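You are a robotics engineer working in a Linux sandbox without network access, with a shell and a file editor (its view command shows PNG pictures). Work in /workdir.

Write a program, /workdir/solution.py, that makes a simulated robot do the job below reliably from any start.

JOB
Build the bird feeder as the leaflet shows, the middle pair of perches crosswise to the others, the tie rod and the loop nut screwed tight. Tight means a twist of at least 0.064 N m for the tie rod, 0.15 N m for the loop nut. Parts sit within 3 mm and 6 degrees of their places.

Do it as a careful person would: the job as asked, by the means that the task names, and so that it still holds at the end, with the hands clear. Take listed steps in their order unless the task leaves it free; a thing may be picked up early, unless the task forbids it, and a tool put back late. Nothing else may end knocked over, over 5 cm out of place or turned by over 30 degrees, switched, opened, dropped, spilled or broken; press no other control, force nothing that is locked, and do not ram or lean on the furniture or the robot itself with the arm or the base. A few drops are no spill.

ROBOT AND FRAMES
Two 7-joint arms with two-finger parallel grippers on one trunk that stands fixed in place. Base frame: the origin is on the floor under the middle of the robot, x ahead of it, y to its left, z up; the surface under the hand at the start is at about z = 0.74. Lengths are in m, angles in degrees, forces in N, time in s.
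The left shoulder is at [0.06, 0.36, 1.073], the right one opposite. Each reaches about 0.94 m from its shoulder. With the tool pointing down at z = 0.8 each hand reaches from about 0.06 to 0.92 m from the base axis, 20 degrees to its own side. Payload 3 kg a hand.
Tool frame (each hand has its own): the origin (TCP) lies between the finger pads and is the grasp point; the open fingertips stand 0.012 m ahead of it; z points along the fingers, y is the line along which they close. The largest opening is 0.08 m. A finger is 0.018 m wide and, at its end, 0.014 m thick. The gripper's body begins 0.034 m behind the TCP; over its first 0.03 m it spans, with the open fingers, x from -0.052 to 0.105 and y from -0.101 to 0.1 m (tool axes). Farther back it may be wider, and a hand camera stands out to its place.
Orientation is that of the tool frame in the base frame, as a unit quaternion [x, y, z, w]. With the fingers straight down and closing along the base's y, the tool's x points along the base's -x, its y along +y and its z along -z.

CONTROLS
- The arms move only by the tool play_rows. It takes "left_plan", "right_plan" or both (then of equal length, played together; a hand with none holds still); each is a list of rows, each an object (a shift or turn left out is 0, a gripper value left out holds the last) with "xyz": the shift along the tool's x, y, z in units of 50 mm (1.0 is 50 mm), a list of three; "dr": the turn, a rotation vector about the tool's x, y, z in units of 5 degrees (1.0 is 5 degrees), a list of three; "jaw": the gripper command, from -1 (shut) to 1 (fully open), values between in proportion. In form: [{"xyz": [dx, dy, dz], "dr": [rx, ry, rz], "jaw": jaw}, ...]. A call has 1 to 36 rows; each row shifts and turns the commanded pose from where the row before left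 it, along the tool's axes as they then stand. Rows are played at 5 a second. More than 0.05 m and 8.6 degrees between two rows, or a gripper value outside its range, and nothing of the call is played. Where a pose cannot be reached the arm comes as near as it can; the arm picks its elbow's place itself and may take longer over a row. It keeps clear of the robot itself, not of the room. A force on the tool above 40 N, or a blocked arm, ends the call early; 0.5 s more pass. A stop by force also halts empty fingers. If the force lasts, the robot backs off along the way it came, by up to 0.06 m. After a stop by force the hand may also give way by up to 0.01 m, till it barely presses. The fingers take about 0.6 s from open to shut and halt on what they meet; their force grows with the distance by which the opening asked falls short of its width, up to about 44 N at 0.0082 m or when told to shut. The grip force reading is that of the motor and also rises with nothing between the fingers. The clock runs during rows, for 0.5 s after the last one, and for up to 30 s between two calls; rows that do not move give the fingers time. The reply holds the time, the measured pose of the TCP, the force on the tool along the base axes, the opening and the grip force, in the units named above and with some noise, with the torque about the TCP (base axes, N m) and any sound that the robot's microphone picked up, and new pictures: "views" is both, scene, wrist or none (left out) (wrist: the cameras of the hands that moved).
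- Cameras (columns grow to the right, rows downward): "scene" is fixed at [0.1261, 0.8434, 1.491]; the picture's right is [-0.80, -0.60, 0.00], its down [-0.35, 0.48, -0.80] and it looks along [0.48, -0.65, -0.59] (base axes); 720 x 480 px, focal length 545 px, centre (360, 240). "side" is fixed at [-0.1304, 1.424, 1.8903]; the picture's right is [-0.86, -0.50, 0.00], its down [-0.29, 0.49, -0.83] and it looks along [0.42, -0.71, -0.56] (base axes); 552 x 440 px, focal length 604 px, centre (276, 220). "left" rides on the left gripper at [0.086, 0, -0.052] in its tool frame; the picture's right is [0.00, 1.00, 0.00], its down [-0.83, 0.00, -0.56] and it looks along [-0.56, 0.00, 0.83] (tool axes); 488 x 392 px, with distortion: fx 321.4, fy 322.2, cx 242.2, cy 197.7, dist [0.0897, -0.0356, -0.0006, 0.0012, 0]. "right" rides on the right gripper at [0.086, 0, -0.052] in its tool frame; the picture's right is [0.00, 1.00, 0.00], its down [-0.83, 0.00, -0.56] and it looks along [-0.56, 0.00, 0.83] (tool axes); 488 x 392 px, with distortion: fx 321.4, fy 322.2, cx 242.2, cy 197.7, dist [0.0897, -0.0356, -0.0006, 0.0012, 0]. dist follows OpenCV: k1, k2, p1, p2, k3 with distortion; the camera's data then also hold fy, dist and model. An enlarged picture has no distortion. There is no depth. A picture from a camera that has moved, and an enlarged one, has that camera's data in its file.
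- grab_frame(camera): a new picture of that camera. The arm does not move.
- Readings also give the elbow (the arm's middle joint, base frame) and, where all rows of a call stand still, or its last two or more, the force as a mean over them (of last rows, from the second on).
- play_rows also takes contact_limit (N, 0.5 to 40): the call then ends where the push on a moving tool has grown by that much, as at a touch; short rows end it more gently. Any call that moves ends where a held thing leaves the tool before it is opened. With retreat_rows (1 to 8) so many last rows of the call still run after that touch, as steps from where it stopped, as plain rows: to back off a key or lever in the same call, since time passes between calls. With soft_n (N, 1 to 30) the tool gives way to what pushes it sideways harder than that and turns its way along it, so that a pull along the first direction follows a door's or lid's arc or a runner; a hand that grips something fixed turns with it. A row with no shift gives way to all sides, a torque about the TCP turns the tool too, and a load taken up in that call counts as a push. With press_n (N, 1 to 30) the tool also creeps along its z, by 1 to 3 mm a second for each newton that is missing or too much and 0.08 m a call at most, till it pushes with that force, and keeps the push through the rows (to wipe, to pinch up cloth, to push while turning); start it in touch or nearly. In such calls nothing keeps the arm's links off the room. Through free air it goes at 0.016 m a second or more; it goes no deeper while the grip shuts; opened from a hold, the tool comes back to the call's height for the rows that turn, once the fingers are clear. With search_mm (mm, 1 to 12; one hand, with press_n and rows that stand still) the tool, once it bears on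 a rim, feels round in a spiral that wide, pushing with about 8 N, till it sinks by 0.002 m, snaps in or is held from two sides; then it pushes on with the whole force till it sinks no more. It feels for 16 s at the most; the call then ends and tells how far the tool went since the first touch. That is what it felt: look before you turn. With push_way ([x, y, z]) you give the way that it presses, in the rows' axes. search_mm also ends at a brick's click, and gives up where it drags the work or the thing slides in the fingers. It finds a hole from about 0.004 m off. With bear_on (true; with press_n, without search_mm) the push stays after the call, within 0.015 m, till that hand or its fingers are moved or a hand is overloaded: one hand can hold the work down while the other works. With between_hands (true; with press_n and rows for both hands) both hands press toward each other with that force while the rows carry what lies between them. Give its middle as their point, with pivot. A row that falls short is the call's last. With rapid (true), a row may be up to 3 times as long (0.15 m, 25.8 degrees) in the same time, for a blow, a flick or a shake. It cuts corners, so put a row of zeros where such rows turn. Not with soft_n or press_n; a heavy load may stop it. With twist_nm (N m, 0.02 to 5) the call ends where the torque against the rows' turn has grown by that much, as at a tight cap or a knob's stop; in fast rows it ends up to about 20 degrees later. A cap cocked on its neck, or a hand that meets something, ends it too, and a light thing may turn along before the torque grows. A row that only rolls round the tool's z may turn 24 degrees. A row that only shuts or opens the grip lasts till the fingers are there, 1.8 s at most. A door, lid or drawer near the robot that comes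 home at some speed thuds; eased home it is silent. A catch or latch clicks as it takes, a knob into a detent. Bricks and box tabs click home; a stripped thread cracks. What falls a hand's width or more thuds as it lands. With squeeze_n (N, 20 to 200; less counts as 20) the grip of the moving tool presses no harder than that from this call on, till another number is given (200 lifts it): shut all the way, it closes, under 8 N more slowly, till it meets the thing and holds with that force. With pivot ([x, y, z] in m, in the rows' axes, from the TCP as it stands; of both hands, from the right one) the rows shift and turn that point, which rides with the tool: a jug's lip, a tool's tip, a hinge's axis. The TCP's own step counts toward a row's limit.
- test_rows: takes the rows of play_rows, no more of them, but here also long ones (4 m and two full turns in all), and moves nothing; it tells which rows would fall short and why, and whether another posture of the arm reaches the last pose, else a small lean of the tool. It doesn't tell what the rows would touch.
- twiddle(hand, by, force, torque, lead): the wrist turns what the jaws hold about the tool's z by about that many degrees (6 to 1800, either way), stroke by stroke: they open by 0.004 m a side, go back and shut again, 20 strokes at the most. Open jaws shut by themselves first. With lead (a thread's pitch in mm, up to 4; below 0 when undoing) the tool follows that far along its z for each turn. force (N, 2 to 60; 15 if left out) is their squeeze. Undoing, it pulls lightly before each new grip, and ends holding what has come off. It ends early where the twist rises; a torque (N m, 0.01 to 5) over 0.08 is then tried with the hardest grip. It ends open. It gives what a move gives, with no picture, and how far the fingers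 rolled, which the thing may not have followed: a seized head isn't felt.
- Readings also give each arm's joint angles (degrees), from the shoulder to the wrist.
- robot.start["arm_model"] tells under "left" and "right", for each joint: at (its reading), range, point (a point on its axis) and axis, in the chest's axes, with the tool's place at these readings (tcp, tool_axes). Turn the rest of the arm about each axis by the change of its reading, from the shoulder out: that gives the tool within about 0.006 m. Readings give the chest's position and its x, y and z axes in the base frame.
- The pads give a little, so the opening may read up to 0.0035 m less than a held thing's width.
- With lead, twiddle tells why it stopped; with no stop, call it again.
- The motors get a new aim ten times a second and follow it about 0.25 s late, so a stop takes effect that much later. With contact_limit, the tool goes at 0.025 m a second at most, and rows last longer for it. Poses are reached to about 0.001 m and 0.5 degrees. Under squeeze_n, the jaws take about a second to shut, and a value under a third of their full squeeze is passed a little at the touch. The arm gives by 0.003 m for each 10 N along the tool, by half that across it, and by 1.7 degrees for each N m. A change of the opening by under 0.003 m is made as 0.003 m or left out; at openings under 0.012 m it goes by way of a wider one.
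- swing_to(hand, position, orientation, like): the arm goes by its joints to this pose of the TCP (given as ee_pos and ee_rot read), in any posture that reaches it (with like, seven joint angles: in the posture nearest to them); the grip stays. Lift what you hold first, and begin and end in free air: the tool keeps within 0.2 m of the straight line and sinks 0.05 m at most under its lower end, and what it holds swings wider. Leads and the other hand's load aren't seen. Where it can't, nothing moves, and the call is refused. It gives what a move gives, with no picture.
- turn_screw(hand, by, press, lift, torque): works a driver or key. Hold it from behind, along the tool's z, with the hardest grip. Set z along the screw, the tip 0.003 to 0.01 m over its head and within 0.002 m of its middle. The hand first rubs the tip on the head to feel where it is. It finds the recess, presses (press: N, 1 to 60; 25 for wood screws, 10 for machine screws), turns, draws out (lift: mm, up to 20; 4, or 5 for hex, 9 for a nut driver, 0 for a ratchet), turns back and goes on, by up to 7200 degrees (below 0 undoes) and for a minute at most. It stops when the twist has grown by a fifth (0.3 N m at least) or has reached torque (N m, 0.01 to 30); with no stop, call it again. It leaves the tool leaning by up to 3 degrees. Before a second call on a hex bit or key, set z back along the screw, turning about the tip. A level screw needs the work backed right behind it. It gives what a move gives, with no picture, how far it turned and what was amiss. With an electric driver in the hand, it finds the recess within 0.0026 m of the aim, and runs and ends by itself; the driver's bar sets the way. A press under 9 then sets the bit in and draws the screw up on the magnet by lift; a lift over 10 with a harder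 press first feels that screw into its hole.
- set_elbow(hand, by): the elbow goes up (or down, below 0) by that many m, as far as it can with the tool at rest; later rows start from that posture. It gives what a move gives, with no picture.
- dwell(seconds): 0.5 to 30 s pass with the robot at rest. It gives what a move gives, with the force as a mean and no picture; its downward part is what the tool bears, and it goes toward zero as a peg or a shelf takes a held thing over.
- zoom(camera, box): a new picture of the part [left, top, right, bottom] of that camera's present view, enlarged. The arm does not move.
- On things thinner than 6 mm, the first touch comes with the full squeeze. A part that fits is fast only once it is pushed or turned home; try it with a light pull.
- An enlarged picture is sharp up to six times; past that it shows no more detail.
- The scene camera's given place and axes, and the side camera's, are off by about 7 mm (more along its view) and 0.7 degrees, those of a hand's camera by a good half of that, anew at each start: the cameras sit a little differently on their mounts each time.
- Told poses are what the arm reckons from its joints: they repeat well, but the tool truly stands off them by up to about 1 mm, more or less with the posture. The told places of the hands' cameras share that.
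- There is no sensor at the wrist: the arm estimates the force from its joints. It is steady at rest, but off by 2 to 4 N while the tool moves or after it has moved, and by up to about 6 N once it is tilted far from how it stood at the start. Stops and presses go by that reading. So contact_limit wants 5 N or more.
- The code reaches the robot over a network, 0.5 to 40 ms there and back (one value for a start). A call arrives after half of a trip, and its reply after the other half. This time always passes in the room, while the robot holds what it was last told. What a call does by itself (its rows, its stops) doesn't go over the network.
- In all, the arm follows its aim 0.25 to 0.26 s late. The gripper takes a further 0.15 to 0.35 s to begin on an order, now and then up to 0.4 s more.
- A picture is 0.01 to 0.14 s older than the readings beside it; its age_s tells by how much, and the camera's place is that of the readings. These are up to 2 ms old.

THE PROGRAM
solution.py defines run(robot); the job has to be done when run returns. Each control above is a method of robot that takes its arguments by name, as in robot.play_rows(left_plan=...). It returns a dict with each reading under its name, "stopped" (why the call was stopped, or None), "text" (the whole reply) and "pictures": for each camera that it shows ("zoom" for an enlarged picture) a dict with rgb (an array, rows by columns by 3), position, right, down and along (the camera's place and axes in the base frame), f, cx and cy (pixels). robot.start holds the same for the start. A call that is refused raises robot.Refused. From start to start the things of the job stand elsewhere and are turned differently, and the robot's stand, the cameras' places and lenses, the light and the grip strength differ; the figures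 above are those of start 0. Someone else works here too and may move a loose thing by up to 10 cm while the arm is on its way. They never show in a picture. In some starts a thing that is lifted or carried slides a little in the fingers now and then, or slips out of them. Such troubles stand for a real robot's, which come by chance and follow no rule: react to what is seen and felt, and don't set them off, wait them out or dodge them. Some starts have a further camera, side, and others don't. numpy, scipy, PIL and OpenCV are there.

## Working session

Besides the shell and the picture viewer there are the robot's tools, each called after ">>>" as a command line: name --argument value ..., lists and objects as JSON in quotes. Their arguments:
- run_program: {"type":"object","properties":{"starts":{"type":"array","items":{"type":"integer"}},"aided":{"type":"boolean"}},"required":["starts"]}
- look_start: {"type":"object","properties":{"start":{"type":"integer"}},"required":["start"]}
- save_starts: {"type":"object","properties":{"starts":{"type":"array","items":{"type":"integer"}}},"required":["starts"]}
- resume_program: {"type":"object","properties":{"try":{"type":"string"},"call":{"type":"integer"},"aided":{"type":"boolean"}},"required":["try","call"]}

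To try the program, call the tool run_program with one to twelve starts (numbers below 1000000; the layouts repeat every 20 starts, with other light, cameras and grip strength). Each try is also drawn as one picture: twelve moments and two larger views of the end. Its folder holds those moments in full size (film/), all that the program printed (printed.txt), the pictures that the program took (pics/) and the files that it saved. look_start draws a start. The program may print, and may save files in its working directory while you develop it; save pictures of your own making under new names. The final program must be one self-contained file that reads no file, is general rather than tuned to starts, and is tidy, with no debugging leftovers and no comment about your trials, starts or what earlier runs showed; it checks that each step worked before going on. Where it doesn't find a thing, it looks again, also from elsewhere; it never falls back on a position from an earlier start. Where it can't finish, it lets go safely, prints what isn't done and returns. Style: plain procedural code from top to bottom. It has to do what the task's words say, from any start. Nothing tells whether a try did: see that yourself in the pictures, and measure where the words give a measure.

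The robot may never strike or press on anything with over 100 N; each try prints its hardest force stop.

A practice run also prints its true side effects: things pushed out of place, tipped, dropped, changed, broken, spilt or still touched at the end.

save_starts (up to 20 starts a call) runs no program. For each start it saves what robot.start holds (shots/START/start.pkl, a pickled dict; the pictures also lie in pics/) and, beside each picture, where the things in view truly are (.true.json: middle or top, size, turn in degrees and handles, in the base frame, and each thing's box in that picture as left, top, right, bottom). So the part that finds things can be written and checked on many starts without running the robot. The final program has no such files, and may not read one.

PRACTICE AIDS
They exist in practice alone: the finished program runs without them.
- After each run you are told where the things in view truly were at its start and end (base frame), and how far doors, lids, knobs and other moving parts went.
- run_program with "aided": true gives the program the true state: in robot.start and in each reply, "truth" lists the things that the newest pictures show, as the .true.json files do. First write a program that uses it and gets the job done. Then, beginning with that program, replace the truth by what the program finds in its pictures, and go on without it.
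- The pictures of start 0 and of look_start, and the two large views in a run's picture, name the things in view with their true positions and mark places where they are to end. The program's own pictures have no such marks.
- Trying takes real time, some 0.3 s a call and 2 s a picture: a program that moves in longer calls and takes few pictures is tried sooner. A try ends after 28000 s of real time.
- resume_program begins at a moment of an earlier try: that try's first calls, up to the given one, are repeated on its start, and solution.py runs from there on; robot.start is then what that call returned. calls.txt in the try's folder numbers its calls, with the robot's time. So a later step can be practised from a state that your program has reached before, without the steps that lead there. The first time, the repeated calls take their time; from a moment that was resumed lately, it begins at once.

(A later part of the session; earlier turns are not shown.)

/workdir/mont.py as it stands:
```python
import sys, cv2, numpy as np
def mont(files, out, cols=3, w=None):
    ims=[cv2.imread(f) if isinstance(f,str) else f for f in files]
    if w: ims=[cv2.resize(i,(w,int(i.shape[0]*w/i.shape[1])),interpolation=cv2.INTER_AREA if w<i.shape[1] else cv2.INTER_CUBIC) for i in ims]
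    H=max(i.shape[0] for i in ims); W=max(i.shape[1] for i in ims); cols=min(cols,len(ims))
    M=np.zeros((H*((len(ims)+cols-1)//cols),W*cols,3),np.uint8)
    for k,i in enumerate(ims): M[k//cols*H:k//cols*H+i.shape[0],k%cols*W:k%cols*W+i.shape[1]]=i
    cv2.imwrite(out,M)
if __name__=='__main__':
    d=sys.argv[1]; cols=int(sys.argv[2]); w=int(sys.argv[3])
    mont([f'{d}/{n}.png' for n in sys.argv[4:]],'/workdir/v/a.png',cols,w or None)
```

```bash
cd /workdir && ls && ls runs | tail -5 && ls runs/030* | head -30; ls /tmp/src_030; cat t50.py; cat dev.py; cat tail.py
```

```text
__pycache__
build.sh
bundle.py
d_drop.py
d_exp.py
d_nut.py
d_scatter.py
dev.py
dims.py
e1.py
e2.py
e3.py
e30.py
e31.py
e32.py
e33.py
e34.py
e40.py
e41.py
e42.py
ed.py
kin0.py
lg.sh
lib0.py
meas.py
mk.py
mont.py
ov.py
pics
runs
shots
solution.py
src
start0
t1.py
t10.py
t11.py
t12.py
t13.py
t14.py
t15.py
t16.py
t17.py
t18.py
t19.py
t2.py
t20.py
t21.py
t22.py
t23.py
t24.py
t25.py
t26.py
t27.py
t28.py
t29.py
t3.py
t30.py
t31.py
t32.py
t33.py
t34.py
t35.py
t36.py
t4.py
t40.py
t41.py
t42.py
t43.py
t44.py
t45.py
t46.py
t47.py
t48.py
t49.py
t5.py
t50.py
t6.py
t7.py
t8.py
t9.py
tail.py
v
vw.py
030_start46
030_start49
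030_start50
030_start51
030_start54
runs/030_start40:
calls.txt
cp_end.pkl
cp_h1.pkl
cp_h2.pkl
cp_s0.pkl
cp_s1.pkl
cp_s10.pkl
cp_s11.pkl
cp_s12.pkl
cp_s13.pkl
cp_s14.pkl
cp_s15.pkl
cp_s2.pkl
cp_s3.pkl
cp_s4.pkl
cp_s5.pkl
cp_s6.pkl
cp_s7.pkl
cp_s8.pkl
cp_s9.pkl
film.png
log.txt
printed.txt
solution.py
v001.pkl
v002.pkl
v003.pkl
v004.pkl
v005.pkl
10_geometry.py
20_shapes.py
30_parts.py
40_hand.py
42_arms.py
45_moves.py
50_edges.py
55_find.py
60_look.py
70_handle.py
80_build.py
exec(open('dev.py').read())
for name in ('s0','s3','s8','s12','h6'):
  cp('030_start42',name); STATE['troubles']=[]
  thing=min(things_of('perch'),key=lambda t:np.linalg.norm(t['pose'][:2,3]-(.83,.03)))
  print(name,thing['pose'][:3,3],round(heading(thing['pose'])),round(lean_of(thing['pose'])),'wall',round(STATE['wall'],3),[(t['kind'],t['pose'][:2,3].round(2).tolist()) for t in STATE['things'] if np.linalg.norm(t['pose'][:2,3]-(.83,.03))<.3 and not t.get('built')])
  grips=FITTING['perch']+CARRYING['perch']; tree=surroundings()
  ok=[g for g in grips if hand_room(np.array(approach(thing['pose'],g)),hand_boxes(g['opening']),tree).min()>.0005]
  print('  hand room ok',len(ok),[ (h,len(ways_to_take(thing,h,grips,.0005)),len(ways_to_take(thing,h,FITTING['perch']))) for h in HANDS])
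import pickle, glob, sys, os, time, json
for f in sorted(glob.glob('/workdir/src/*.py')): exec(compile(open(f).read(),f,'exec'))
from mont import mont
np.set_printoptions(precision=4,suppress=True,linewidth=160)
def loadraw(p): return pickle.load(open(p+'.pkl','rb'))
def rawview(p):
    c=loadraw(p); A=np.array([c['right'],c['down'],c['along']]).T; U,_,V=np.linalg.svd(A)
    return dict(rgb=c['rgb'],f=c['f'],centre=np.array([c['cx'],c['cy']])-0.5,pose=pose(c['position'],U@V),raw=c)
def draw(view,items,scale=2,screens=NOTHING):
    im=cv2.resize(view['rgb'][:,:,::-1].copy(),None,fx=scale,fy=scale,interpolation=cv2.INTER_CUBIC)
    for shape,place in items:
        pts,_=edge_samples(view,shape,place,screens,count=400)
        for u in project(view,apply(place,pts))[0]: cv2.circle(im,tuple(np.round(((u+0.5)*scale-0.5)*16).astype(int).tolist()),14,(255,0,255),-1,cv2.LINE_AA,4)
    return im
def sview(p):
    c=loadraw(p); v=rawview(p); r=c['read']
    if 'dist' in c:
        K=np.array([[c['f'],0,c['cx']-.5],[0,c['fy'],c['cy']-.5],[0,0,1]]); K2=K.copy(); K2[0,0]=K2[1,1]=v['f']=c['f']*1.05
        v['rgb']=cv2.undistort(c['rgb'],K,np.array(c['dist'],float),None,K2)
    T={h:pose(r[h+'_ee_pos'],Rotation.from_quat(r[h+'_ee_rot']).as_matrix()) for h in HANDS}
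    h=min(HANDS,key=lambda h:np.linalg.norm((T[h]@CAMERA)[:3,3]-v['pose'][:3,3])); v['hand']=h; v['wide']=v['f']<450; v['tool']=T[h]
    v['screens']=apply(T[h],box_triangles(hand_boxes(r[h+'_finger_gap'])[:4])); return v
def truth(n):
    T={}
    for f in glob.glob(f'shots/{n}/pics/*.true.json'):
        for t in json.load(open(f))['things']: T[t['name'],tuple(t['centre'])]=t
    return list(T.values())
NAMES={'feeder dish':'dish','tie rod':'rod','perch':'perch','seed tube':'tube','port block':'block','seed cone':'cone','feeder roof':'roof','loop nut':'nut'}
def true_thing(t):
    k=NAMES[t['name']]; R=turn('z',t['yaw'])@(turn('x',180) if t['tilt']>150 else turn('y',t['tilt']) if k=='perch' else np.eye(4))
    return dict(kind=k,pose=shift(*t['centre'])@R@shift(*-SHAPES[k]['middle']),score=1.0)
def true_world(n):
    STATE.clear(); STATE.update(shunned=[],troubles=[],refused=[],misleading=[]); STATE['floor']=TABLE+.0015; st=pickle.load(open(f'shots/{n}/start.pkl','rb')); set_up_arms(st)
    STATE['things']=[true_thing(t) for t in truth(n)]; rod=things_of('rod')[0]; rod['standing']=True
    yaw=[heading(p['pose']) for p in things_of('perch') if lean_of(p['pose'])<3]; yaw=np.degrees(np.angle(np.sum(np.exp(1j*np.radians(yaw)))))-90
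    STATE['things'].append(dict(kind='rack',fixed=True,pose=shift(*rod['pose'][:2,3],TABLE)@turn('z',yaw)))
    x=max(max(t['pose'][0,3] for t in STATE['things'] if t['pose'][1,3]>0.05)+0.06,rod['pose'][0,3]+0.08)
    STATE['things'].append(dict(kind='leaflet',fixed=True,pose=shift(x,0.3,TABLE))); STATE['wall']=x+0.25
    return st
def load(run,n):
    d=pickle.load(open(f'runs/{run}/v{n:03d}.pkl','rb')); v=d['view']; v['rgb']=cv2.imdecode(v['rgb'],1)
    STATE.clear(); STATE.update({"misleading":[],"shunned":[],"troubles":[],"refused":[],**d["state"]}); v['truth']=d['truth']; v['size']=np.array(v['rgb'].shape[1::-1]); return v
def cp(run,name):
    s,_,_=pickle.load(open(f'runs/{run}/cp_{name}.pkl','rb')); STATE.clear(); STATE.update({"misleading":[],"shunned":[],**s})


# ================================================================ development aids (not in the final program)
import pickle as _pickle, time as _time, traceback as _tb, zlib as _zlib, base64 as _b64
np.set_printoptions(precision=4, suppress=True, linewidth=200)
_D = {"n": 0, "calls": 0, "t0": _time.time(), "c0": _time.process_time(), "truth": [], "view": None, "fits": []}
_NAMES = {'feeder dish': 'dish', 'tie rod': 'rod', 'perch': 'perch', 'seed tube': 'tube', 'port block': 'block', 'seed cone': 'cone', 'feeder roof': 'roof', 'loop nut': 'nut'}
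def log(*a):
    with open("log.txt", "a") as f: _print(f"[{STATE['now']['time_s']:.0f}s c{_D['calls']} v{_D['n']}]", *a, file=f)
_print = print
def print(*a): log("PRINT", *a)
class _Robot:
    def __init__(self, r): self.r = r; self.start = r.start; self.Refused = r.Refused
    def __getattr__(self, name):
        def call(**kw):
            _D["calls"] += 1
            reply = getattr(self.r, name)(**kw)
            if reply.get("truth"): _D["truth"] = reply["truth"]["things"] if isinstance(reply["truth"], dict) else reply["truth"]
            text = [l for l in reply["text"].split("\n") if l and not l.startswith(("left_", "right_", "chest", "time_s"))]
            if name != "zoom" and (reply.get("stopped") or any(w in reply["text"] for w in ("reach", "short", "thud", "crack", "click", "sound", "heard", "strokes"))): log("  !", name, (reply.get("stopped") or "")[:90], " ".join(t for t in text if "joints allow" not in t and t != reply.get("stopped"))[:160])
            return reply
        return call
def _small(v): return {k: (cv2.imencode(".jpg", x, [cv2.IMWRITE_JPEG_QUALITY, 97])[1] if k == "rgb" else x) for k, x in v.items() if k not in ("slopes", "masks")}
def _state(): return {k: ([{a: b for a, b in t.items() if a != "views"} for t in v] if k == "things" else {a: b for a, b in v.items() if a != "pictures"} if k == "now" else v) for k, v in STATE.items() if k != "misleading"}
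_photo = photograph
def photograph(robot, hand, points=None):
    v = _photo(robot, hand, points); _D["n"] += 1; v["id"] = _D["n"]
    _pickle.dump({"view": _small(v), "state": _state(), "truth": _D["truth"]}, open(f"v{_D['n']:03d}.pkl", "wb")); return v
def err(thing):
    m = middle_of(thing["kind"], thing["pose"]); c = [t for t in _D["truth"] if _NAMES.get(t["name"]) == thing["kind"]]
    if not c: return "no truth"
    t = min(c, key=lambda t: np.linalg.norm(m - t["centre"]))
    return f"err {np.round((m - t['centre']) * 1000, 1)} lean {lean_of(thing['pose']):.1f}/{t['tilt']} yaw {heading(thing['pose']):.1f}/{t['yaw']}"
def show_things():
    for t in STATE["things"]: log("   ", t["kind"], middle_of(t["kind"], t["pose"]).round(3), f"lean {lean_of(t['pose']):.0f} yaw {heading(t['pose']):.0f} s {t.get('score', 0):.2f}")
def checkpoint(name):
    _pickle.dump((_state(), _D["calls"], _D["n"]), open(f"cp_{name}.pkl", "wb")); log("checkpoint", name, f"cpu {_time.process_time() - _D['c0']:.0f} real {_time.time() - _D['t0']:.0f}")
def restore(robot, text):
    s, _D["calls"], _D["n"] = _pickle.loads(_zlib.decompress(_b64.b64decode(text))); STATE.clear(); STATE.update({"misleading": [], "shunned": [], "troubles": [], "refused": [], "astray": False, **s}); note(robot.start)
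_measure = measure
def measure(views, things, frame, spread, search):
    m, share = _measure(views, things, frame, spread, search); c = m @ frame
    if _tb.extract_stack()[-2].name == "fit_feeder" or _tb.extract_stack()[-3].name == "fit_feeder": return m, share
    log("    fit", "+".join(t["kind"] for t in things[:2]), [v.get("id") for v in views], f"{share:.2f}", ((c[:3, 3] - frame[:3, 3]) @ frame[:3, :3] * 1000).round(1), np.degrees(rotation_vector(frame[:3, :3].T @ c[:3, :3])).round(1)); return m, share
def _wrap(name, after):
    f = globals()[name]
    def g(*a, **k):
        r = f(*a, **k); after(r, *a); return r
    globals()[name] = g
_wrap("sharpen", lambda r, robot, h, t: log("  sharpen", h, t["kind"], err(t)))
_wrap("grasp", lambda r, robot, h, t, g: t["kind"] in THREADS and t["pose"][2, 3] and False or log("  grasp", h, t["kind"], gap(h)))
_wrap("measure_hold", lambda r, v, t: log("  hold", err(t)))
_wrap("sight_seat", lambda r, robot, t, st, *a: log("  support", err(last_built(st["support"]))))
_wrap("sight_rod_top", lambda r, robot, t: log("  rod top", r, "axis", last_built("dish")["pose"][:2, 3]))
_wrap("descend", lambda r, robot, t, p, hs: log("  descend", r, ((t["pose"][:3, 3] - p[:3, 3]) * 1000).round(1), STATE["now"][t["hand"] + "_ft_force"]))
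_wrap("is_seated", lambda r, v, t, st: log("  seated", r, err(t)))
_wrap("look_closely", lambda r, robot, t: log("  looked", t["kind"], [(x["kind"], round(x["score"], 2), err(x)) for x in STATE["things"] if x.get("views")]))
_wrap("turn_feeder", lambda r, robot, d: log("  turned", d, err(last_built("dish"))))
_wrap("put_down", lambda r, robot, h, *p: log("  put down", h))
_carry = carry_out
def carry_out(robot, step):
    n = len(built_things()) - 1
    checkpoint(f"s{n}"); log("STEP", n, step["kind"]); _carry(robot, step)
_recover = recover
def recover(robot, step):
    _D["rec"] = _D.get("rec", 0) + 1; checkpoint(f"h{_D['rec']}"); return _recover(robot, step)
def steps(robot, first, last, hitch=False):
    try:
        if hitch: recover(robot, LEAFLET[first])
        for n in range(first, last): carry_out(robot, LEAFLET[n])
        checkpoint(f"s{last}")
    except Exception: print(_tb.format_exc()); checkpoint("fail")
_run = run
def run(robot):
    try: _run(_Robot(robot)); checkpoint("end")
    except Exception: print(_tb.format_exc()); checkpoint("fail")
_wrap("has_caught", lambda r, robot, t, st: log("  caught", r))
_wrap("turns_along", lambda r, robot, h, lean: log("  turns along", r))
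_wrap("stroke", lambda r, robot, h, d, p, *a: log("  stroke", round(d), round(r), tool_pose(h)[:3, 3], STATE["now"][h + "_ft_force"], STATE["now"][h + "_wrist_torque"][2]))
_wrap("sight_feeder", lambda r, robot, h, *d: log("  feeder", err(last_built("dish"))))
_wrap("locate_feeder", lambda r, robot: log("  located", err(last_built("dish"))))
_wrap("part_at_place", lambda r, v, st: log("  at place", r and (round(r["score"], 2), err(r))))
_wrap("hand_over", lambda r, robot, g, gs: log("  handed over from", g))
_wrap("post_watcher", lambda r, robot, t, p: log("  watcher", r, r and tool_pose(r)[:3, 3], f"perch way {heading(p):.0f}"))
```

```bash
cd /workdir && cat src/10_geometry.py src/20_shapes.py src/30_parts.py src/40_hand.py
```

```text
"""Builds the bird feeder: finds the parts with the hand cameras, plans each grasp, fits and checks each part."""
import cv2
import numpy as np
from scipy.sparse.csgraph import dijkstra
from scipy.spatial import Delaunay, cKDTree
from scipy.spatial.transform import Rotation

MM = 0.001
UP = np.array([0.0, 0.0, 1.0])
HANDS = ("left", "right")
STATE = {}


# ---------------------------------------------------------------- poses (4 x 4 matrices)

def pose(position=(0, 0, 0), rotation=None):
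    matrix = np.eye(4)
    matrix[:3, 3] = position
    if rotation is not None:
        matrix[:3, :3] = rotation
    return matrix


def turn(axis, degrees):
    return pose(rotation=Rotation.from_euler(axis, degrees, degrees=True).as_matrix())


def shift(x=0.0, y=0.0, z=0.0):
    return pose((x, y, z))


def inverse(matrix):
    return pose(-matrix[:3, :3].T @ matrix[:3, 3], matrix[:3, :3].T)


def apply(matrix, points):
    return np.asarray(points) @ matrix[:3, :3].T + matrix[:3, 3]


def twist(vector):
    """The pose given by a shift and a rotation vector."""
    return pose(vector[:3], Rotation.from_rotvec(vector[3:]).as_matrix())


def rotation_vector(rotation):
    return Rotation.from_matrix(rotation).as_rotvec()


def difference(a, b):
    """Distance and angle (degrees) between two poses."""
    return (np.linalg.norm(a[:3, 3] - b[:3, 3]),
            np.degrees(np.linalg.norm(rotation_vector(a[:3, :3].T @ b[:3, :3]))))


def between(a, b, share):
    rotation = a[:3, :3] @ Rotation.from_rotvec(share * rotation_vector(a[:3, :3].T @ b[:3, :3])).as_matrix()
    return pose(a[:3, 3] + share * (b[:3, 3] - a[:3, 3]), rotation)


def heading(matrix):
    return np.degrees(np.arctan2(matrix[1, 0], matrix[0, 0]))


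def lean_of(matrix):
    return np.degrees(np.arccos(np.clip(matrix[2, 2], -1, 1)))


def unit(vectors):
    return vectors / np.maximum(np.linalg.norm(vectors, axis=-1, keepdims=True), 1e-12)


def tool(yaw, tilt=0.0):
    """A tool that points down, leaning back by tilt from the way yaw, with its camera on the low side."""
    return turn("z", yaw) @ turn("y", 180 - tilt)


# ---------------------------------------------------------------- shapes (sizes in mm)

def loft(sides, profile, place=None, stretch=1.0):
    """A grid of corners: the profile (half width, height) swept round z, square for 4 sides."""
    angles = (np.arange(sides + 1) + 0.5) * 2 * np.pi / sides
    scale = np.sqrt(2) if sides == 4 else 1.0
    grid = np.array([[(r * scale * np.cos(a) * stretch, r * scale * np.sin(a), z) for a in angles]
                     for r, z in profile]) * MM
    return grid if place is None else apply(place, grid)


def box(x, y, z):
    half = (y[1] - y[0]) / 2
    return loft(4, [(0, z[0]), (half, z[0]), (half, z[1]), (0, z[1])],
                shift(np.mean(x) * MM, np.mean(y) * MM), (x[1] - x[0]) / 2 / half)


def rounded_box(half, height, radius):
    """A square box that stands on z = 0, with its edges rounded."""
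    arc = np.radians([0, 30, 60, 90])
    rings = [(half - radius, radius * np.sin(a), radius * (1 - np.cos(a))) for a in arc]
    rings = [(0, 0, 0), *rings, *((core, r, height - z) for core, r, z in rings[::-1]), (0, 0, height)]
    angles = [(quarter + np.pi / 4, quarter + a) for quarter in np.arange(4) * np.pi / 2 for a in arc]
    return np.array([[(core * np.sign(np.cos(corner)) + r * np.cos(a), core * np.sign(np.sin(corner)) + r * np.sin(a), z)
                      for corner, a in angles + angles[:1]] for core, r, z in rings]) * MM


def make_shape(grids):
    """Triangles, edges (with the normals of their two faces) and surface points of some lofts."""
    triangles, ends, normals, cloud = [], [], [], []
    for grid in grids:
        a, b, c, d = grid[:-1, :-1], grid[:-1, 1:], grid[1:, 1:], grid[1:, :-1]
        face = unit(np.cross(c - a, d - b))
        triangles += [np.stack(corners, -2).reshape(-1, 3, 3) for corners in ((a, b, c), (a, c, d))]
        rings = slice(None) if np.allclose(grid[0], grid[-1]) else slice(1, None)
        ends += [np.stack([a, d], -2).reshape(-1, 2, 3), np.stack([a, b], -2)[rings].reshape(-1, 2, 3)]
        normals += [np.stack([face, np.roll(face, 1, 1)], -2).reshape(-1, 2, 3),
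                    np.stack([face, np.roll(face, 1, 0)], -2)[rings].reshape(-1, 2, 3)]
        for p, q, r, s in zip(*(corner.reshape(-1, 3) for corner in (a, b, c, d))):
            u = np.linspace(0, 1, 2 + int(max(np.linalg.norm(q - p), np.linalg.norm(r - s)) / 0.004))[:, None, None]
            v = np.linspace(0, 1, 2 + int(np.linalg.norm(s - p) / 0.004))[None, :, None]
            cloud.append(((p + u * (q - p)) * (1 - v) + (s + u * (r - s)) * v).reshape(-1, 3))
    triangles, ends, normals, cloud = map(np.concatenate, (triangles, ends, normals, cloud))
    area = np.linalg.norm(np.cross(triangles[:, 1] - triangles[:, 0], triangles[:, 2] - triangles[:, 0]), axis=1)
    corners = np.concatenate([grid.reshape(-1, 3) for grid in grids])
    middle = (corners.min(0) + corners.max(0)) / 2
    cloud = cloud[np.unique(np.round(cloud / 0.004), axis=0, return_index=True)[1]]
    return {"triangles": triangles[area > 1e-10], "ends": ends, "normals": normals, "corners": corners,
            "crease": np.sum(normals[:, 0] * normals[:, 1], 1) < 0.85, "cloud": cloud, "middle": middle,
            "radius": np.linalg.norm(corners - middle, axis=1).max()}


# ---------------------------------------------------------------- the parts (sizes in mm, z up as they are built in)

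TABLE = 0.74
ROD_TOP = 0.300     # heights over the table in the finished feeder
ROD_FOOT = 0.012


def socket(outer, inner, bottom, top, chamfer):
    return [(inner, bottom), (outer, bottom), (outer, top), (inner + chamfer, top), (inner, top - chamfer),
            (inner, bottom)]


LEANING = turn("y", 28)
WIRE = [(12.5 + 2.8 * np.cos(a), 2.8 * np.sin(a)) for a in np.linspace(0, 2 * np.pi, 13)]
SHAPES = {kind: make_shape(lofts) for kind, lofts in {
    "dish": [loft(48, [(0, 0), (71, 0), (80.1, 16.3), (77, 16.3), (68, 5.2), (30, 5.2)]),
             loft(4, [(29, 5.2), (29, 15), (25.2, 15), (25.2, 19.3), (24.5, 20), (5, 20), (4, 19), (4, 10), (0, 10)])],
    "rod": [loft(24, [(0, 0), (4, 0), (4, 8), (5.96, 8), (5.96, 271.9), (3.94, 271.9), (3.94, 287.5), (0, 287.5)])],
    "cone": [loft(32, [(6.7, 0), (20.2, 0), (20.2, 2), (10.05, 18), (10.05, 28), (6.7, 28), (6.7, 0)])],
    "block": [loft(4, [(26.5, 0), (29, 0), (29, 38), (26.5, 38), (25.4, 37.1), (25.4, 33), (22, 33), (22, 5),
                       (25.4, 5), (25.4, 0.9), (26.5, 0)])]
             + [loft(4, socket(9, 4.4, 0, 12, 1), shift(side * 38 * MM)) for side in (1, -1)],
    "perch": [loft(4, [(0, -11), (4, -11), (4, 0)]), rounded_box(6.95, 9.95, 0.9),
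              loft(20, [(3.96, 7), (3.96, 46), (4.3, 46.2), (4.75, 46.7), (4.93, 47.3), (4.93, 50.3), (4.8, 50.95),
                        (4.43, 51.5), (3.88, 51.87), (3.23, 52), (0, 52)], shift(z=4.95 * MM) @ turn("y", 90))],
    "tube": [loft(4, [(22, 0), (24.2, 0), (25, 0.8), (25, 49.2), (24.2, 50), (22, 50), (22, 0)])],
    "roof": [loft(4, [(0, 5), (55, 5), (55, 7), (11.5, 26.6), (0, 26.6)]), loft(4, socket(29, 25.6, 0, 5, 0.01)),
             loft(24, [(11.9, 26.6), (11.9, 40), (6.6, 40), (6.6, 26.6)])],
    "nut": [loft(24, [(0, 12), (4, 12), (4, 1), (5.1, 0), (10.4, 0), (10.9, 0.5), (10.9, 16), (8.6, 18.3), (0, 18.3)]),
            loft(24, WIRE, shift(z=30.5 * MM) @ turn("x", 90))],
    "rack": [box((-22, 248), (-20, 40), (0, 22)), loft(4, [(15, 22), (15, 60), (7, 60), (7, 30)])]
            + [loft(4, [(6, 22.1), (5, 22.1), (5, 12)], shift((48 + 36 * k) * MM)) for k in range(6)],
    "leaflet": [apply(LEANING, box((0, 2), (-210, 210), (5, 302)))],
}.items()}
NUMBERS = {"dish": 1, "rod": 1, "cone": 1, "block": 3, "perch": 6, "tube": 3, "roof": 1, "nut": 1}
COLOURS = {"dish": "green", "block": "green", "cone": "gold", "perch": "gold", "nut": "gold", "roof": "orange",
           "tube": "pale", "rod": "pale"}


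THREADS = {"rod": 8 * MM, "nut": 6 * MM}     # how far each is screwed
PITCH = 1.25 * MM


def quarters(count):
    return [turn("z", 360 * k / count) for k in range(count)]


# The turns that leave a part as it was.
SYMMETRIES = {"dish": quarters(4), "rod": quarters(12), "cone": quarters(24), "block": quarters(2),
              "perch": quarters(1), "roof": quarters(4), "nut": quarters(2),
              "tube": quarters(4) + [shift(z=0.05) @ turn("x", 180) @ q for q in quarters(4)]}


def rests(kind, *turns):
    return [shift(z=TABLE - apply(way, SHAPES[kind]["corners"])[:, 2].min()) @ way for way in turns]


# The ways in which a part can lie on the table; the first is the right way up.
RESTS = {"dish": rests("dish", np.eye(4)),
         "rod": rests("rod", turn("y", 90)),
         "cone": rests("cone", np.eye(4), turn("y", 180), turn("y", 112)),
         "block": rests("block", np.eye(4), turn("x", 180), turn("x", 90)),
         "perch": rests("perch", turn("y", 13), turn("x", 180), turn("y", 2) @ turn("x", 90),
                        turn("y", 2) @ turn("x", -90), turn("y", -75), turn("y", -90)),
         "tube": rests("tube", np.eye(4), turn("x", 90)),
         "roof": rests("roof", np.eye(4), turn("x", 143)),
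         "nut": rests("nut", np.eye(4), turn("x", 105))}
# A perch's bar may also lie on an edge, of the rack or the dish, and the tie rod may lie across other things.
ASKEW = {"perch": [shift(z=TABLE + 22 * MM) @ turn("y", 2), *rests("perch", turn("y", -15))],
         "rod": [shift(z=25 * MM) @ RESTS["rod"][0], *rests("rod", turn("y", 84), turn("y", 96))]}


def grip(place, width, spare=14):
    """The tool's pose in a part's frame, the part's width between the pads, and the opening that clears it."""
    return {"pose": place, "width": width * MM, "opening": min(width + spare, 79) * MM}


def pinch(point, frame, width, backs, tilts=range(-180, 180, 15)):
    """Grips from all round one line of closing (the frame's y), with the pads drawn back from it by backs."""
    return [grip(shift(*np.multiply(point, MM)) @ frame @ tool(yaw, tilt) @ shift(z=-back * MM), width)
            for yaw in (0, 180) for tilt in tilts for back in backs]


# Grips with which a part can be built in: the tie rod then passes beside the hand.
FITTING = {
    "rod": [grip(shift(z=260 * MM) @ tool(0), 12, 24)],
    "cone": [grip(shift(7 * MM, 0, 33.5 * MM) @ tool(0, -65), 20, 16)],
    "block": [grip(turn("z", yaw) @ shift(-26 * MM, 0, 28 * MM) @ tool(0, 37), 58) for yaw in (0, 90)],
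    "perch": [grip(shift(6.5 * MM, 0, 15 * MM) @ tool(180, 21), 13, 9)],
    "tube": [grip(shift(-22 * MM, 0, 37 * MM) @ tool(0, 40), 50)],
    "roof": [grip(shift(z=39.5 * MM) @ tool(yaw), 24, 14) for yaw in (0, 45)],
    "nut": [grip(shift(z=32 * MM) @ tool(0), 5.6, 34)],
}
# Grips that only serve to move a part or to hand it over.
CARRYING = {
    "dish": [grip(shift(z=18 * MM) @ tool(0), 50, 24)],
    "rod": [g for z in (144, 120, 168) for g in pinch((0, 0, z), np.eye(4), 12, (6, 8.5), (-90, 90))],
    "cone": pinch((0, 0, 23), np.eye(4), 20, (3, 8)) + pinch((0, 0, 2), np.eye(4), 40, (2, 7)),
    "block": [g for x in (-15, 0, 15) for g in pinch((x, 0, 19), np.eye(4), 58, (10,), range(0, 360, 30))]
             + pinch((0, 0, 25), turn("z", 90), 58, (4,), range(-60, 61, 30)),
    "perch": pinch((0, 0, 5), np.eye(4), 13, (8,)) + pinch((34, 0, 5), np.eye(4), 7.6, (8.5,))
             + pinch((34, 0, 5), turn("x", 90), 7.6, (8.5,))
             + pinch((22.5, 0, 5), turn("z", 90), 59, (8,), range(0, 360, 30))
             + pinch((21.5, 0, 5), turn("y", -13) @ turn("z", 90), 59, (6,), range(-45, 46, 15)),
    "tube": [g for x in (0, 14) for g in pinch((x, 0, 25), np.eye(4), 50, (20,), range(-90, 91, 15))]
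            + pinch((23.5, 0, 25), turn("y", 90) @ turn("z", 90), 50, (0,), (-20, 0, 20)),
    "roof": pinch((0, 0, 33), np.eye(4), 24, (2, 7)) + pinch((0, 0, 2.5), np.eye(4), 58, (10,)),
    "nut": [g for yaw in (0, 90) for g in pinch((0, 0, 8), turn("z", yaw), 22, (3, 6))],
}


# ---------------------------------------------------------------- the hand's own shape (tool frame)

CAMERA = shift(0.086, 0, -0.052) @ turn("y", -34) @ turn("z", 90)


def block_of(x, y, z, frame=np.eye(4)):
    """A box as the pose of its middle and its half sizes."""
    limits = np.array([x, y, z]) * MM
    return frame @ shift(*limits.mean(1)), np.ptp(limits, axis=1) / 2


def hand_boxes(opening):
    """The boxes that hold the hand; the first six are the fingers."""
    half = opening / 2 / MM
    fingers = [block_of((-width, width), (side * half, side * (half + thickness)), z) for side in (1, -1)
               for width, thickness, z in ((7.5, 14, (-8, 9.5)), (8, 20, (-17, -8)), (10, 26, (-34, -17)))]
    return fingers + [block_of((-21, 21), (-101, 101), (-100, -34)),
                      block_of((-52, -20), (-20, 20), (-80, -45)),
                      block_of((20, 80), (-8, 8), (-100, -62)),
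                      block_of((-44, 44), (-44, 44), (-150, -100)),
                      block_of((0, 85), (-85, 85), (-152, -112)),
                      block_of((-13, 13), (-12.5, 12.5), (-27, -4), CAMERA)]


def box_triangles(boxes):
    return np.concatenate([apply(place, UNIT_BOX * half) for place, half in boxes])


def box_points(boxes):
    """Points on the faces of some boxes."""
    points = []
    for place, half in boxes:
        grid = np.stack(np.meshgrid(*(np.linspace(-1, 1, 2 + int(size / 0.004)) for size in half)), -1).reshape(-1, 3)
        points.append(apply(place, grid[np.abs(grid).max(1) == 1] * half))
    return np.concatenate(points)


def part_box(kind, place):
    corners = SHAPES[kind]["corners"]
    return place @ shift(*SHAPES[kind]["middle"]), np.ptp(corners, axis=0) / 2


UNIT_BOX = make_shape([box((-1, 1), (-1, 1), (-1, 1))])["triangles"] / MM
```

```bash
cd /workdir && cat src/42_arms.py src/45_moves.py
```

```text
# ---------------------------------------------------------------- the arms' kinematics and their room to move

FAR = 0.025         # clearances are counted up to this
RANDOM = np.random.default_rng(0)
BALL = unit(RANDOM.normal(size=(70, 3)))


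def set_up_arms(start):
    chest = pose(start["chest position"], Rotation.from_matrix(np.array(start["chest axes"]).T).as_matrix())
    for hand in HANDS:
        model = start["arm_model"][hand]
        limits = np.radians(model["range"]) + np.radians([5, -5])
        limits[5, 0] = max(limits[5, 0], 0.0)
        STATE["arm", hand] = {
            "at": np.radians(model["at"]), "limits": limits, "points": apply(chest, model["point"]),
            "axes": unit(np.array(model["axis"]) @ chest[:3, :3].T),
            "tool": chest @ pose(model["tcp"], Rotation.from_matrix(np.array(model["tool_axes"]).T).as_matrix())}


def chain(hand, postures):
    """For each posture the tool's pose, and each joint's axis and a point on it."""
    arm = STATE["arm", hand]
    frames = np.tile(np.eye(4), (len(postures), 1, 1))
    axes, points = np.zeros((2, len(postures), 7, 3))
    for k, (axis, point) in enumerate(zip(arm["axes"], arm["points"])):
        axes[:, k], points[:, k] = frames[:, :3, :3] @ axis, frames[:, :3, :3] @ point + frames[:, :3, 3]
        angle, cross = (postures[:, k] - arm["at"][k])[:, None, None], np.cross(np.eye(3), axis)
        step = np.tile(np.eye(4), (len(postures), 1, 1))
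        step[:, :3, :3] += np.sin(angle) * cross + (1 - np.cos(angle)) * (cross @ cross)
        step[:, :3, 3] = point - step[:, :3, :3] @ point
        frames = frames @ step
    return frames @ arm["tool"], axes, points


def strain(hand, postures):
    """How near each joint is to the ends of its range, from -1 to 1."""
    limits = STATE["arm", hand]["limits"]
    return (postures - limits.mean(1)) / (np.ptp(limits, axis=1) / 2)


def awkwardness(hand, postures):
    relative = strain(hand, postures)
    return np.sum(relative ** 6, -1) + 0.6 * relative[..., 2] ** 2 + 0.6 * relative[..., 0] ** 2


def solve(hand, targets, seeds, easing=0):
    """Postures near the seeds that reach the targets, eased away from the joints' ends, and which of them do."""
    postures, limits = np.array(seeds), STATE["arm", hand]["limits"]
    for count in range(easing + 14):
        tools, axes, points = chain(hand, postures)
        error = np.hstack([targets[:, :3, 3] - tools[:, :3, 3],
                           0.3 * rotation_vector(targets[:, :3, :3] @ tools[:, :3, :3].transpose(0, 2, 1))])
        reached = np.abs(error).max(1) < 2e-4
        if count >= easing and reached.all():
            break
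        motion = np.concatenate([np.cross(axes, tools[:, None, :3, 3] - points), 0.3 * axes], 2)
        relative = strain(hand, postures)
        pull = -(0.5 * relative ** 5 + [0.1, 0, 0.1, 0, 0.03, 0, 0] * relative) * (count < easing)
        free = motion * np.where(np.abs(relative) > 0.999, 0.1, 1.0)[..., None]
        wanted = error - np.einsum("nji,nj->ni", motion, pull)
        step = pull + (free @ np.linalg.solve(motion.transpose(0, 2, 1) @ free + 1e-4 * np.eye(6), wanted[..., None]))[..., 0]
        step *= np.minimum(1, 0.5 / np.maximum(np.abs(step).max(1, keepdims=True), 1e-9))
        postures = np.clip(postures + step, *limits.T)
    return postures, reached


def arm_balls(hand, postures):
    """The middles and radii of balls that hold the arm's links."""
    tools, axes, points = chain(hand, postures)
    wrist, across, flange = points[:, 4], axes[:, 5], -tools[:, :3, 2]
    forearm = axes[:, 4] * np.sign(np.sum(axes[:, 4] * (points[:, 3] - wrist), 1, keepdims=True))
    middles = [(points[:, 1] + points[:, 2]) / 2, points[:, 2], points[:, 3], points[:, 6] + 0.06 * flange,
               points[:, 6] + 0.12 * flange, wrist + 0.06 * across, wrist - 0.06 * across,
               wrist + 0.11 * forearm + 0.05 * across, wrist + 0.11 * forearm - 0.05 * across,
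               *(wrist + length * forearm for length in (0, 0.2, 0.28, 0.36))]
    return np.stack(middles, 1), np.array([0.08, 0.08, 0.08, 0.05, 0.05] + [0.06] * 5 + [0.07] * 3)


def cloud_of(things):
    return np.concatenate([np.zeros((1, 3))] + [apply(t["pose"], SHAPES[t["kind"]]["cloud"]) for t in things])


def arm_cloud(hand, posture, opening):
    middles, radii = arm_balls(hand, posture[None])
    return np.concatenate([(middles[0, :, None] + radii[:, None, None] * BALL).reshape(-1, 3),
                           apply(chain(hand, posture[None])[0][0], box_points(hand_boxes(opening)))])


def surroundings(*without, extra=None):
    """A search tree of the points on all the things but these and the held ones."""
    things = [t for t in STATE["things"] if not t.get("hand") and not any(t is other for other in without)]
    cloud = cloud_of(things + STATE["shunned"])
    return cKDTree(cloud if extra is None else np.concatenate([cloud, extra]))


def hand_room(tools, boxes, tree, floor=None):
    """For each pose of the tool, how far its boxes stay from the table, the wall and the tree's points."""
    room = np.full(len(tools), FAR)
    for place, half in boxes:
        frames = tools @ place
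        extent = np.abs(frames[:, :3, :3]) @ half
        room = np.minimum.reduce([room, frames[:, 2, 3] - extent[:, 2] - (floor or STATE["floor"]),
                                  STATE["wall"] - frames[:, 0, 3] - extent[:, 0]])
    for place, half in boxes:
        frames, reach = tools @ place, np.linalg.norm(half) + FAR
        near = (room > 0) & np.isfinite(tree.query(frames[:, :3, 3], distance_upper_bound=reach)[0])
        for k in np.flatnonzero(near):
            points = tree.data[tree.query_ball_point(frames[k, :3, 3], reach + 1e-6, return_sorted=False)]
            outside = np.maximum(np.abs((points - frames[k, :3, 3]) @ frames[k, :3, :3]) - half, 0)
            room[k] = min(room[k], np.sqrt(np.einsum("ij,ij->i", outside, outside).min()))
    return room


def arm_room(hand, postures, tree):
    """For each posture, how far the arm's links stay from the table, the wall, the trunk and the tree's points."""
    middles, radii = arm_balls(hand, postures)
    trunk = np.linalg.norm(np.maximum(np.abs(middles[..., :2]) - (0.11, 0.17), 0), axis=-1)
    nearest = tree.query(middles, distance_upper_bound=radii.max() + FAR)[0]
    room = np.minimum.reduce([nearest, trunk, middles[..., 2] - min(STATE["floor"], 0.95), STATE["wall"] - middles[..., 0]]) - radii
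    return np.minimum(room.min(1), FAR)


def reach_paths(hand, paths, tree):
    """For each path of tool poses the arm's best first posture for going along it, and a cost (inf: no way)."""
    paths = np.array(paths)
    arm = STATE["arm", hand]
    seeds = np.radians([(0, 0, 0, 110, 0, 80, -45), (0, 0, 0, 110, 0, 80, 70), (0, 0, 0, 110, 0, 80, -160),
                        (0, 10, 50, 110, -70, 80, -45), (0, 10, -50, 110, 70, 80, -45),
                        (0, 10, 40, 110, 90, 70, -120), (0, 10, -40, 110, -90, 70, 30)])
    targets = np.repeat(paths, len(seeds), axis=0)
    postures = np.tile(seeds, (len(paths), 1))
    wrist = targets[:, -1, :3, 3] - 0.2 * targets[:, -1, :3, 2] - arm["points"][0]
    postures[:, 0] = arm["axes"][0, 2] * np.arctan2(wrist[:, 1], wrist[:, 0]) - 0.7 * postures[:, 2]
    costs = np.where(np.linalg.norm(wrist, axis=1) < 0.82, 0.0, np.inf)
    for k in reversed(range(paths.shape[1])):
        live = np.flatnonzero(np.isfinite(costs))
        if len(live):
            postures[live], reached = solve(hand, targets[live, k], postures[live], 26 * (k == paths.shape[1] - 1))
            room = arm_room(hand, postures[live], tree)
            cost = awkwardness(hand, postures[live]) + (1 - room / FAR)
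            costs[live] = np.maximum(costs[live], np.where(reached & (room > 0.007), cost, np.inf))
    best = np.arange(len(paths)) * len(seeds) + costs.reshape(len(paths), -1).argmin(1)
    return postures[best], costs[best]


def workable(hand, paths, boxes, tree, margin=0.003, most=60):
    """The paths along which the hand keeps a margin and the arm can go, as (cost, number, first posture)."""
    paths = np.array(paths)
    room = np.full(len(paths), FAR)
    for k in reversed(range(paths.shape[1])):
        live = room >= margin
        room[live] = np.minimum(room[live], hand_room(paths[live, k], boxes, tree))
    numbers = np.flatnonzero(room >= margin)
    if len(numbers) > most:
        numbers = numbers[np.linspace(0, len(numbers) - 1, most).astype(int)]
    if not len(numbers):
        return []
    postures, costs = reach_paths(hand, paths[numbers], tree)
    costs += 0.004 / (room[numbers] + 0.001)
    return [(costs[k], numbers[k], postures[k]) for k in np.argsort(costs) if np.isfinite(costs[k])]


def swing_is_clear(hand, first, last, boxes, tree):
    """Whether the straight way by the joints keeps clear, or at least as clear as its ends are."""
    if any(name == hand and min(np.abs(np.r_[first - a, last - b]).max(), np.abs(np.r_[first - b, last - a]).max()) < 0.5
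           for name, a, b in STATE["refused"]):
        return False
    shares = np.linspace(0, 1, 6 + int(np.abs(last - first).max() / 0.035))
    postures = first + shares[:, None] * (last - first)
    tools = chain(hand, postures)[0]
    line = tools[0, :3, 3] + shares[:, None] * (tools[-1, :3, 3] - tools[0, :3, 3])
    if (np.linalg.norm(tools[:, :3, 3] - line, axis=1).max() > 0.17
            or tools[:, 2, 3].min() < tools[[0, -1], 2, 3].min() - 0.04):
        return False
    gone = np.cumsum(np.r_[0, np.linalg.norm(np.diff(tools[:, :3, 3], axis=0), axis=1)])
    for measure, wanted in ((lambda: arm_room(hand, postures, tree), 0.01), (lambda: hand_room(tools, boxes, tree), 0.02)):
        room = measure()
        least = np.minimum(room[0] + 0.15 * gone, room[-1] + 0.15 * (gone[-1] - gone)) - 0.001
        if np.any(room < np.minimum(least, wanted)):
            return False
    return True


def waypoints(hand, first, last, count):
    """Postures to go by: with the tool drawn up, back or in from the ends of a way, or so many picked at random."""
    ends = np.array([first, last, (first + last) / 2])
    tools = chain(hand, ends)[0]
    inward = unit((STATE["arm", hand]["points"][0] - tools[:, :3, 3]) * (1, 1, 0))
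    picks = [(k, rise * UP + pull * inward[k] - back * tools[k, :3, 2]) for k in range(3) for rise, pull, back in
             ((0.08, 0, 0), (0.2, 0, 0), (0.33, 0, 0), (0.1, 0.12, 0), (0.28, 0.12, 0), (0, 0, 0.08), (0, 0, 0.18))]
    if count:
        picks = [(k % 3, RANDOM.uniform((-0.2, -0.2, 0), (0.2, 0.2, 0.4)) * RANDOM.uniform(0.3, 1)) for k in range(count)]
    postures, reached = solve(hand, np.array([shift(*offset) @ tools[k] for k, offset in picks]),
                              [ends[k] for k, _ in picks], 5)
    nudged = ends[np.arange(count) % 2] + RANDOM.normal(0, 0.25, (count, 7))
    return np.vstack([postures[reached], np.clip(nudged, *STATE["arm", hand]["limits"].T)]
                     + [STATE["home", hand]] * (count == 10))


def find_route(hand, first, last, boxes, tree):
    """The postures of a clear route of few swings from one posture to another, or None."""
    if swing_is_clear(hand, first, last, boxes, tree):
        return [last]
    nodes, verdicts = [first, last], {(0, 1): False}
    for count in (0, 10, 20, 30, 40, 60, 60):
        postures = waypoints(hand, first, last, count)
        nodes += list(postures[(arm_room(hand, postures, tree) > 0.01)
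                               & (hand_room(chain(hand, postures)[0], boxes, tree) > 0.015)])
        lengths = np.abs(np.array(nodes)[:, None] - np.array(nodes)).max(2) ** 1.2 + 0.8
        for pair in verdicts:
            lengths[pair] = lengths[pair[::-1]] = lengths[pair] * verdicts[pair]
        for _ in range(40 + 3 * len(nodes)):
            before = dijkstra(lengths, indices=1, return_predecessors=True)[1]
            if before[0] < 0:
                break
            route = [0]
            while route[-1] != 1:
                route.append(before[route[-1]])
            for pair in map(tuple, np.sort(np.column_stack([route[:-1], route[1:]]))):
                if pair not in verdicts:
                    verdicts[pair] = swing_is_clear(hand, nodes[pair[0]], nodes[pair[1]], boxes, tree)
                if not verdicts[pair]:
                    lengths[pair] = lengths[pair[::-1]] = 0
                    break
            else:
                return [nodes[k] for k in route[1:]]
    return None


# ---------------------------------------------------------------- moving the robot

class Hitch(Exception):
    """A step didn't work; the step is tried again from a new look."""


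class NoRoute(Hitch):
    """An arm can't be swung to a posture."""


def other(hand):
    return HANDS[hand == "left"]


def tool_pose(hand):
    return pose(STATE["now"][hand + "_ee_pos"], Rotation.from_quat(STATE["now"][hand + "_ee_rot"]).as_matrix())


def posture(hand):
    return np.radians(STATE["now"][hand + "_joint angles"])


def gap(hand):
    return STATE["now"][hand + "_finger_gap"]


def held_by(hand):
    return next((thing for thing in STATE["things"] if thing.get("hand") == hand), None)


def note(reply):
    """Keeps a reply's readings, and the places of the things in the hands."""
    STATE["now"] = reply
    for thing in filter(None, map(held_by, HANDS)):
        thing["pose"] = tool_pose(thing["hand"]) @ thing["hold"]
    return reply


def play(robot, hand, rows, **options):
    try:
        return note(robot.play_rows(**{hand + "_plan": rows}, **options))
    except robot.Refused as refusal:
        raise Hitch(f"a move was refused: {refusal}")


def check_grip(robot, hand):
    """Raises a hitch if a held part has slid or slipped out; near the tie rod the fingers may have shut on that."""
    thing, tip = held_by(hand), tool_pose(hand)[:3, 3]
    gone = "left the tool" in (STATE["now"]["stopped"] or "") or gap(hand) < 0.002
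    if not thing or not gone and gap(hand) > thing["width"] - 0.004:
        return
    thing["width"] = gap(hand)
    if not gone and np.linalg.norm(cloud_of(part for part in things_of("rod") if part.get("built")) - tip, axis=1).min() > 0.025:
        raise Hitch(f"the {thing['kind']} has slid in the fingers")
    release(robot, hand)
    forget(thing)
    STATE["astray"] = True
    raise Hitch(f"the {thing['kind']} has slipped out of the fingers")


def release(robot, hand):
    thing = held_by(hand)
    thing["hand"] = None
    set_opening(robot, hand, thing["grip"]["opening"])


def set_opening(robot, hand, opening):
    if abs(gap(hand) - opening) > 0.002:
        play(robot, hand, [{"jaw": float(opening / 0.04 - 1)}])


def shut(robot, hand, squeeze):
    play(robot, hand, [{"jaw": -1.0}], squeeze_n=squeeze)


def glide(robot, hand, target, pace=0.02, **options):
    """Moves the tool straight to a pose, by pace (m) a row; tells whether it got there."""
    start = tool_pose(hand)
    distance, angle = difference(start, target)
    count = int(max(distance / pace, angle / min(7.0, 500 * pace))) + 1
    poses = [between(start, target, k / count) for k in range(count + 1)]
    steps = [inverse(a) @ b for a, b in zip(poses, poses[1:])]
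    rows = [{"xyz": (step[:3, 3] / 0.05).tolist(), "dr": (np.degrees(rotation_vector(step[:3, :3])) / 5).tolist()}
            for step in steps]
    for first in range(0, count, 36):
        reply = play(robot, hand, rows[first:first + 36], **options)
        check_grip(robot, hand)
        if reply["stopped"]:
            return False
    distance, angle = difference(tool_pose(hand), target)
    return distance < 0.004 and angle < 2.5


def feel_to(robot, hand, target, pace=0.004, limit=9.0):
    """Glides slowly, and stops at a touch; the force is only an estimate, so the touch has to repeat."""
    last = None
    for _ in range(5):
        if glide(robot, hand, target, pace, contact_limit=limit):
            return True
        if last is not None and difference(last, tool_pose(hand))[0] < 0.0012:
            break
        last = tool_pose(hand)
    return False


def settle(robot, hand, target, within=0.00025):
    """Takes up what is left of the way to a pose."""
    for _ in range(3):
        distance, angle = difference(tool_pose(hand), target)
        if distance < within and angle < 1000 * within:
            break
        glide(robot, hand, target, 0.004)


def swing(robot, hand, joints):
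    """Swings an arm to a posture; tells whether the robot has taken that way."""
    target = chain(hand, joints[None])[0][0]
    try:
        reply = note(robot.swing_to(hand=hand, position=target[:3, 3].tolist(), like=np.degrees(joints).tolist(),
                                    orientation=Rotation.from_matrix(target[:3, :3]).as_quat().tolist()))
    except robot.Refused:
        STATE["refused"].append((hand, posture(hand), joints))
        return False
    check_grip(robot, hand)
    if difference(tool_pose(hand), target)[0] > 0.01:
        raise Hitch(f"a swing fell short: {reply['stopped']}")
    return True


def swing_there(robot, hand, goal):
    """Takes an arm to a posture by a clear route, and by another one where the robot refuses a swing."""
    thing, idle = held_by(hand), other(hand)
    boxes = hand_boxes(gap(hand)) + ([part_box(thing["kind"], thing["hold"])] if thing else [])
    tree = surroundings(extra=np.concatenate([arm_cloud(idle, posture(idle), gap(idle)),
                                              cloud_of(filter(None, [held_by(idle)]))]))
    STATE["refused"] = []
    for _ in range(5):
        route = find_route(hand, posture(hand), goal, boxes, tree)
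        if route is None:
            break
        if all(swing(robot, hand, stop) for stop in route):
            return
    raise NoRoute(f"the {hand} arm finds no clear way")


def park(robot, hand):
    if np.abs(posture(hand) - STATE["home", hand]).max() > 0.1:
        swing_there(robot, hand, STATE["home", hand])


def travel(robot, hand, goal):
    """Takes an arm to a posture, with the other arm parked."""
    park(robot, other(hand))
    swing_there(robot, hand, goal)


def travel_to_first(robot, ways):
    """Takes an arm to the posture of the first of a few ways that it can get to; gives that way."""
    for way in ways[:4]:
        try:
            travel(robot, way["hand"], way["posture"])
            return way
        except NoRoute as hitch:
            print("Trying another posture:", hitch)
    raise Hitch("no arm can be brought there")


def detour(hand, goal):
    """A cost for the way from the present posture."""
    return 0.15 * np.abs(goal - posture(hand)).max()
```

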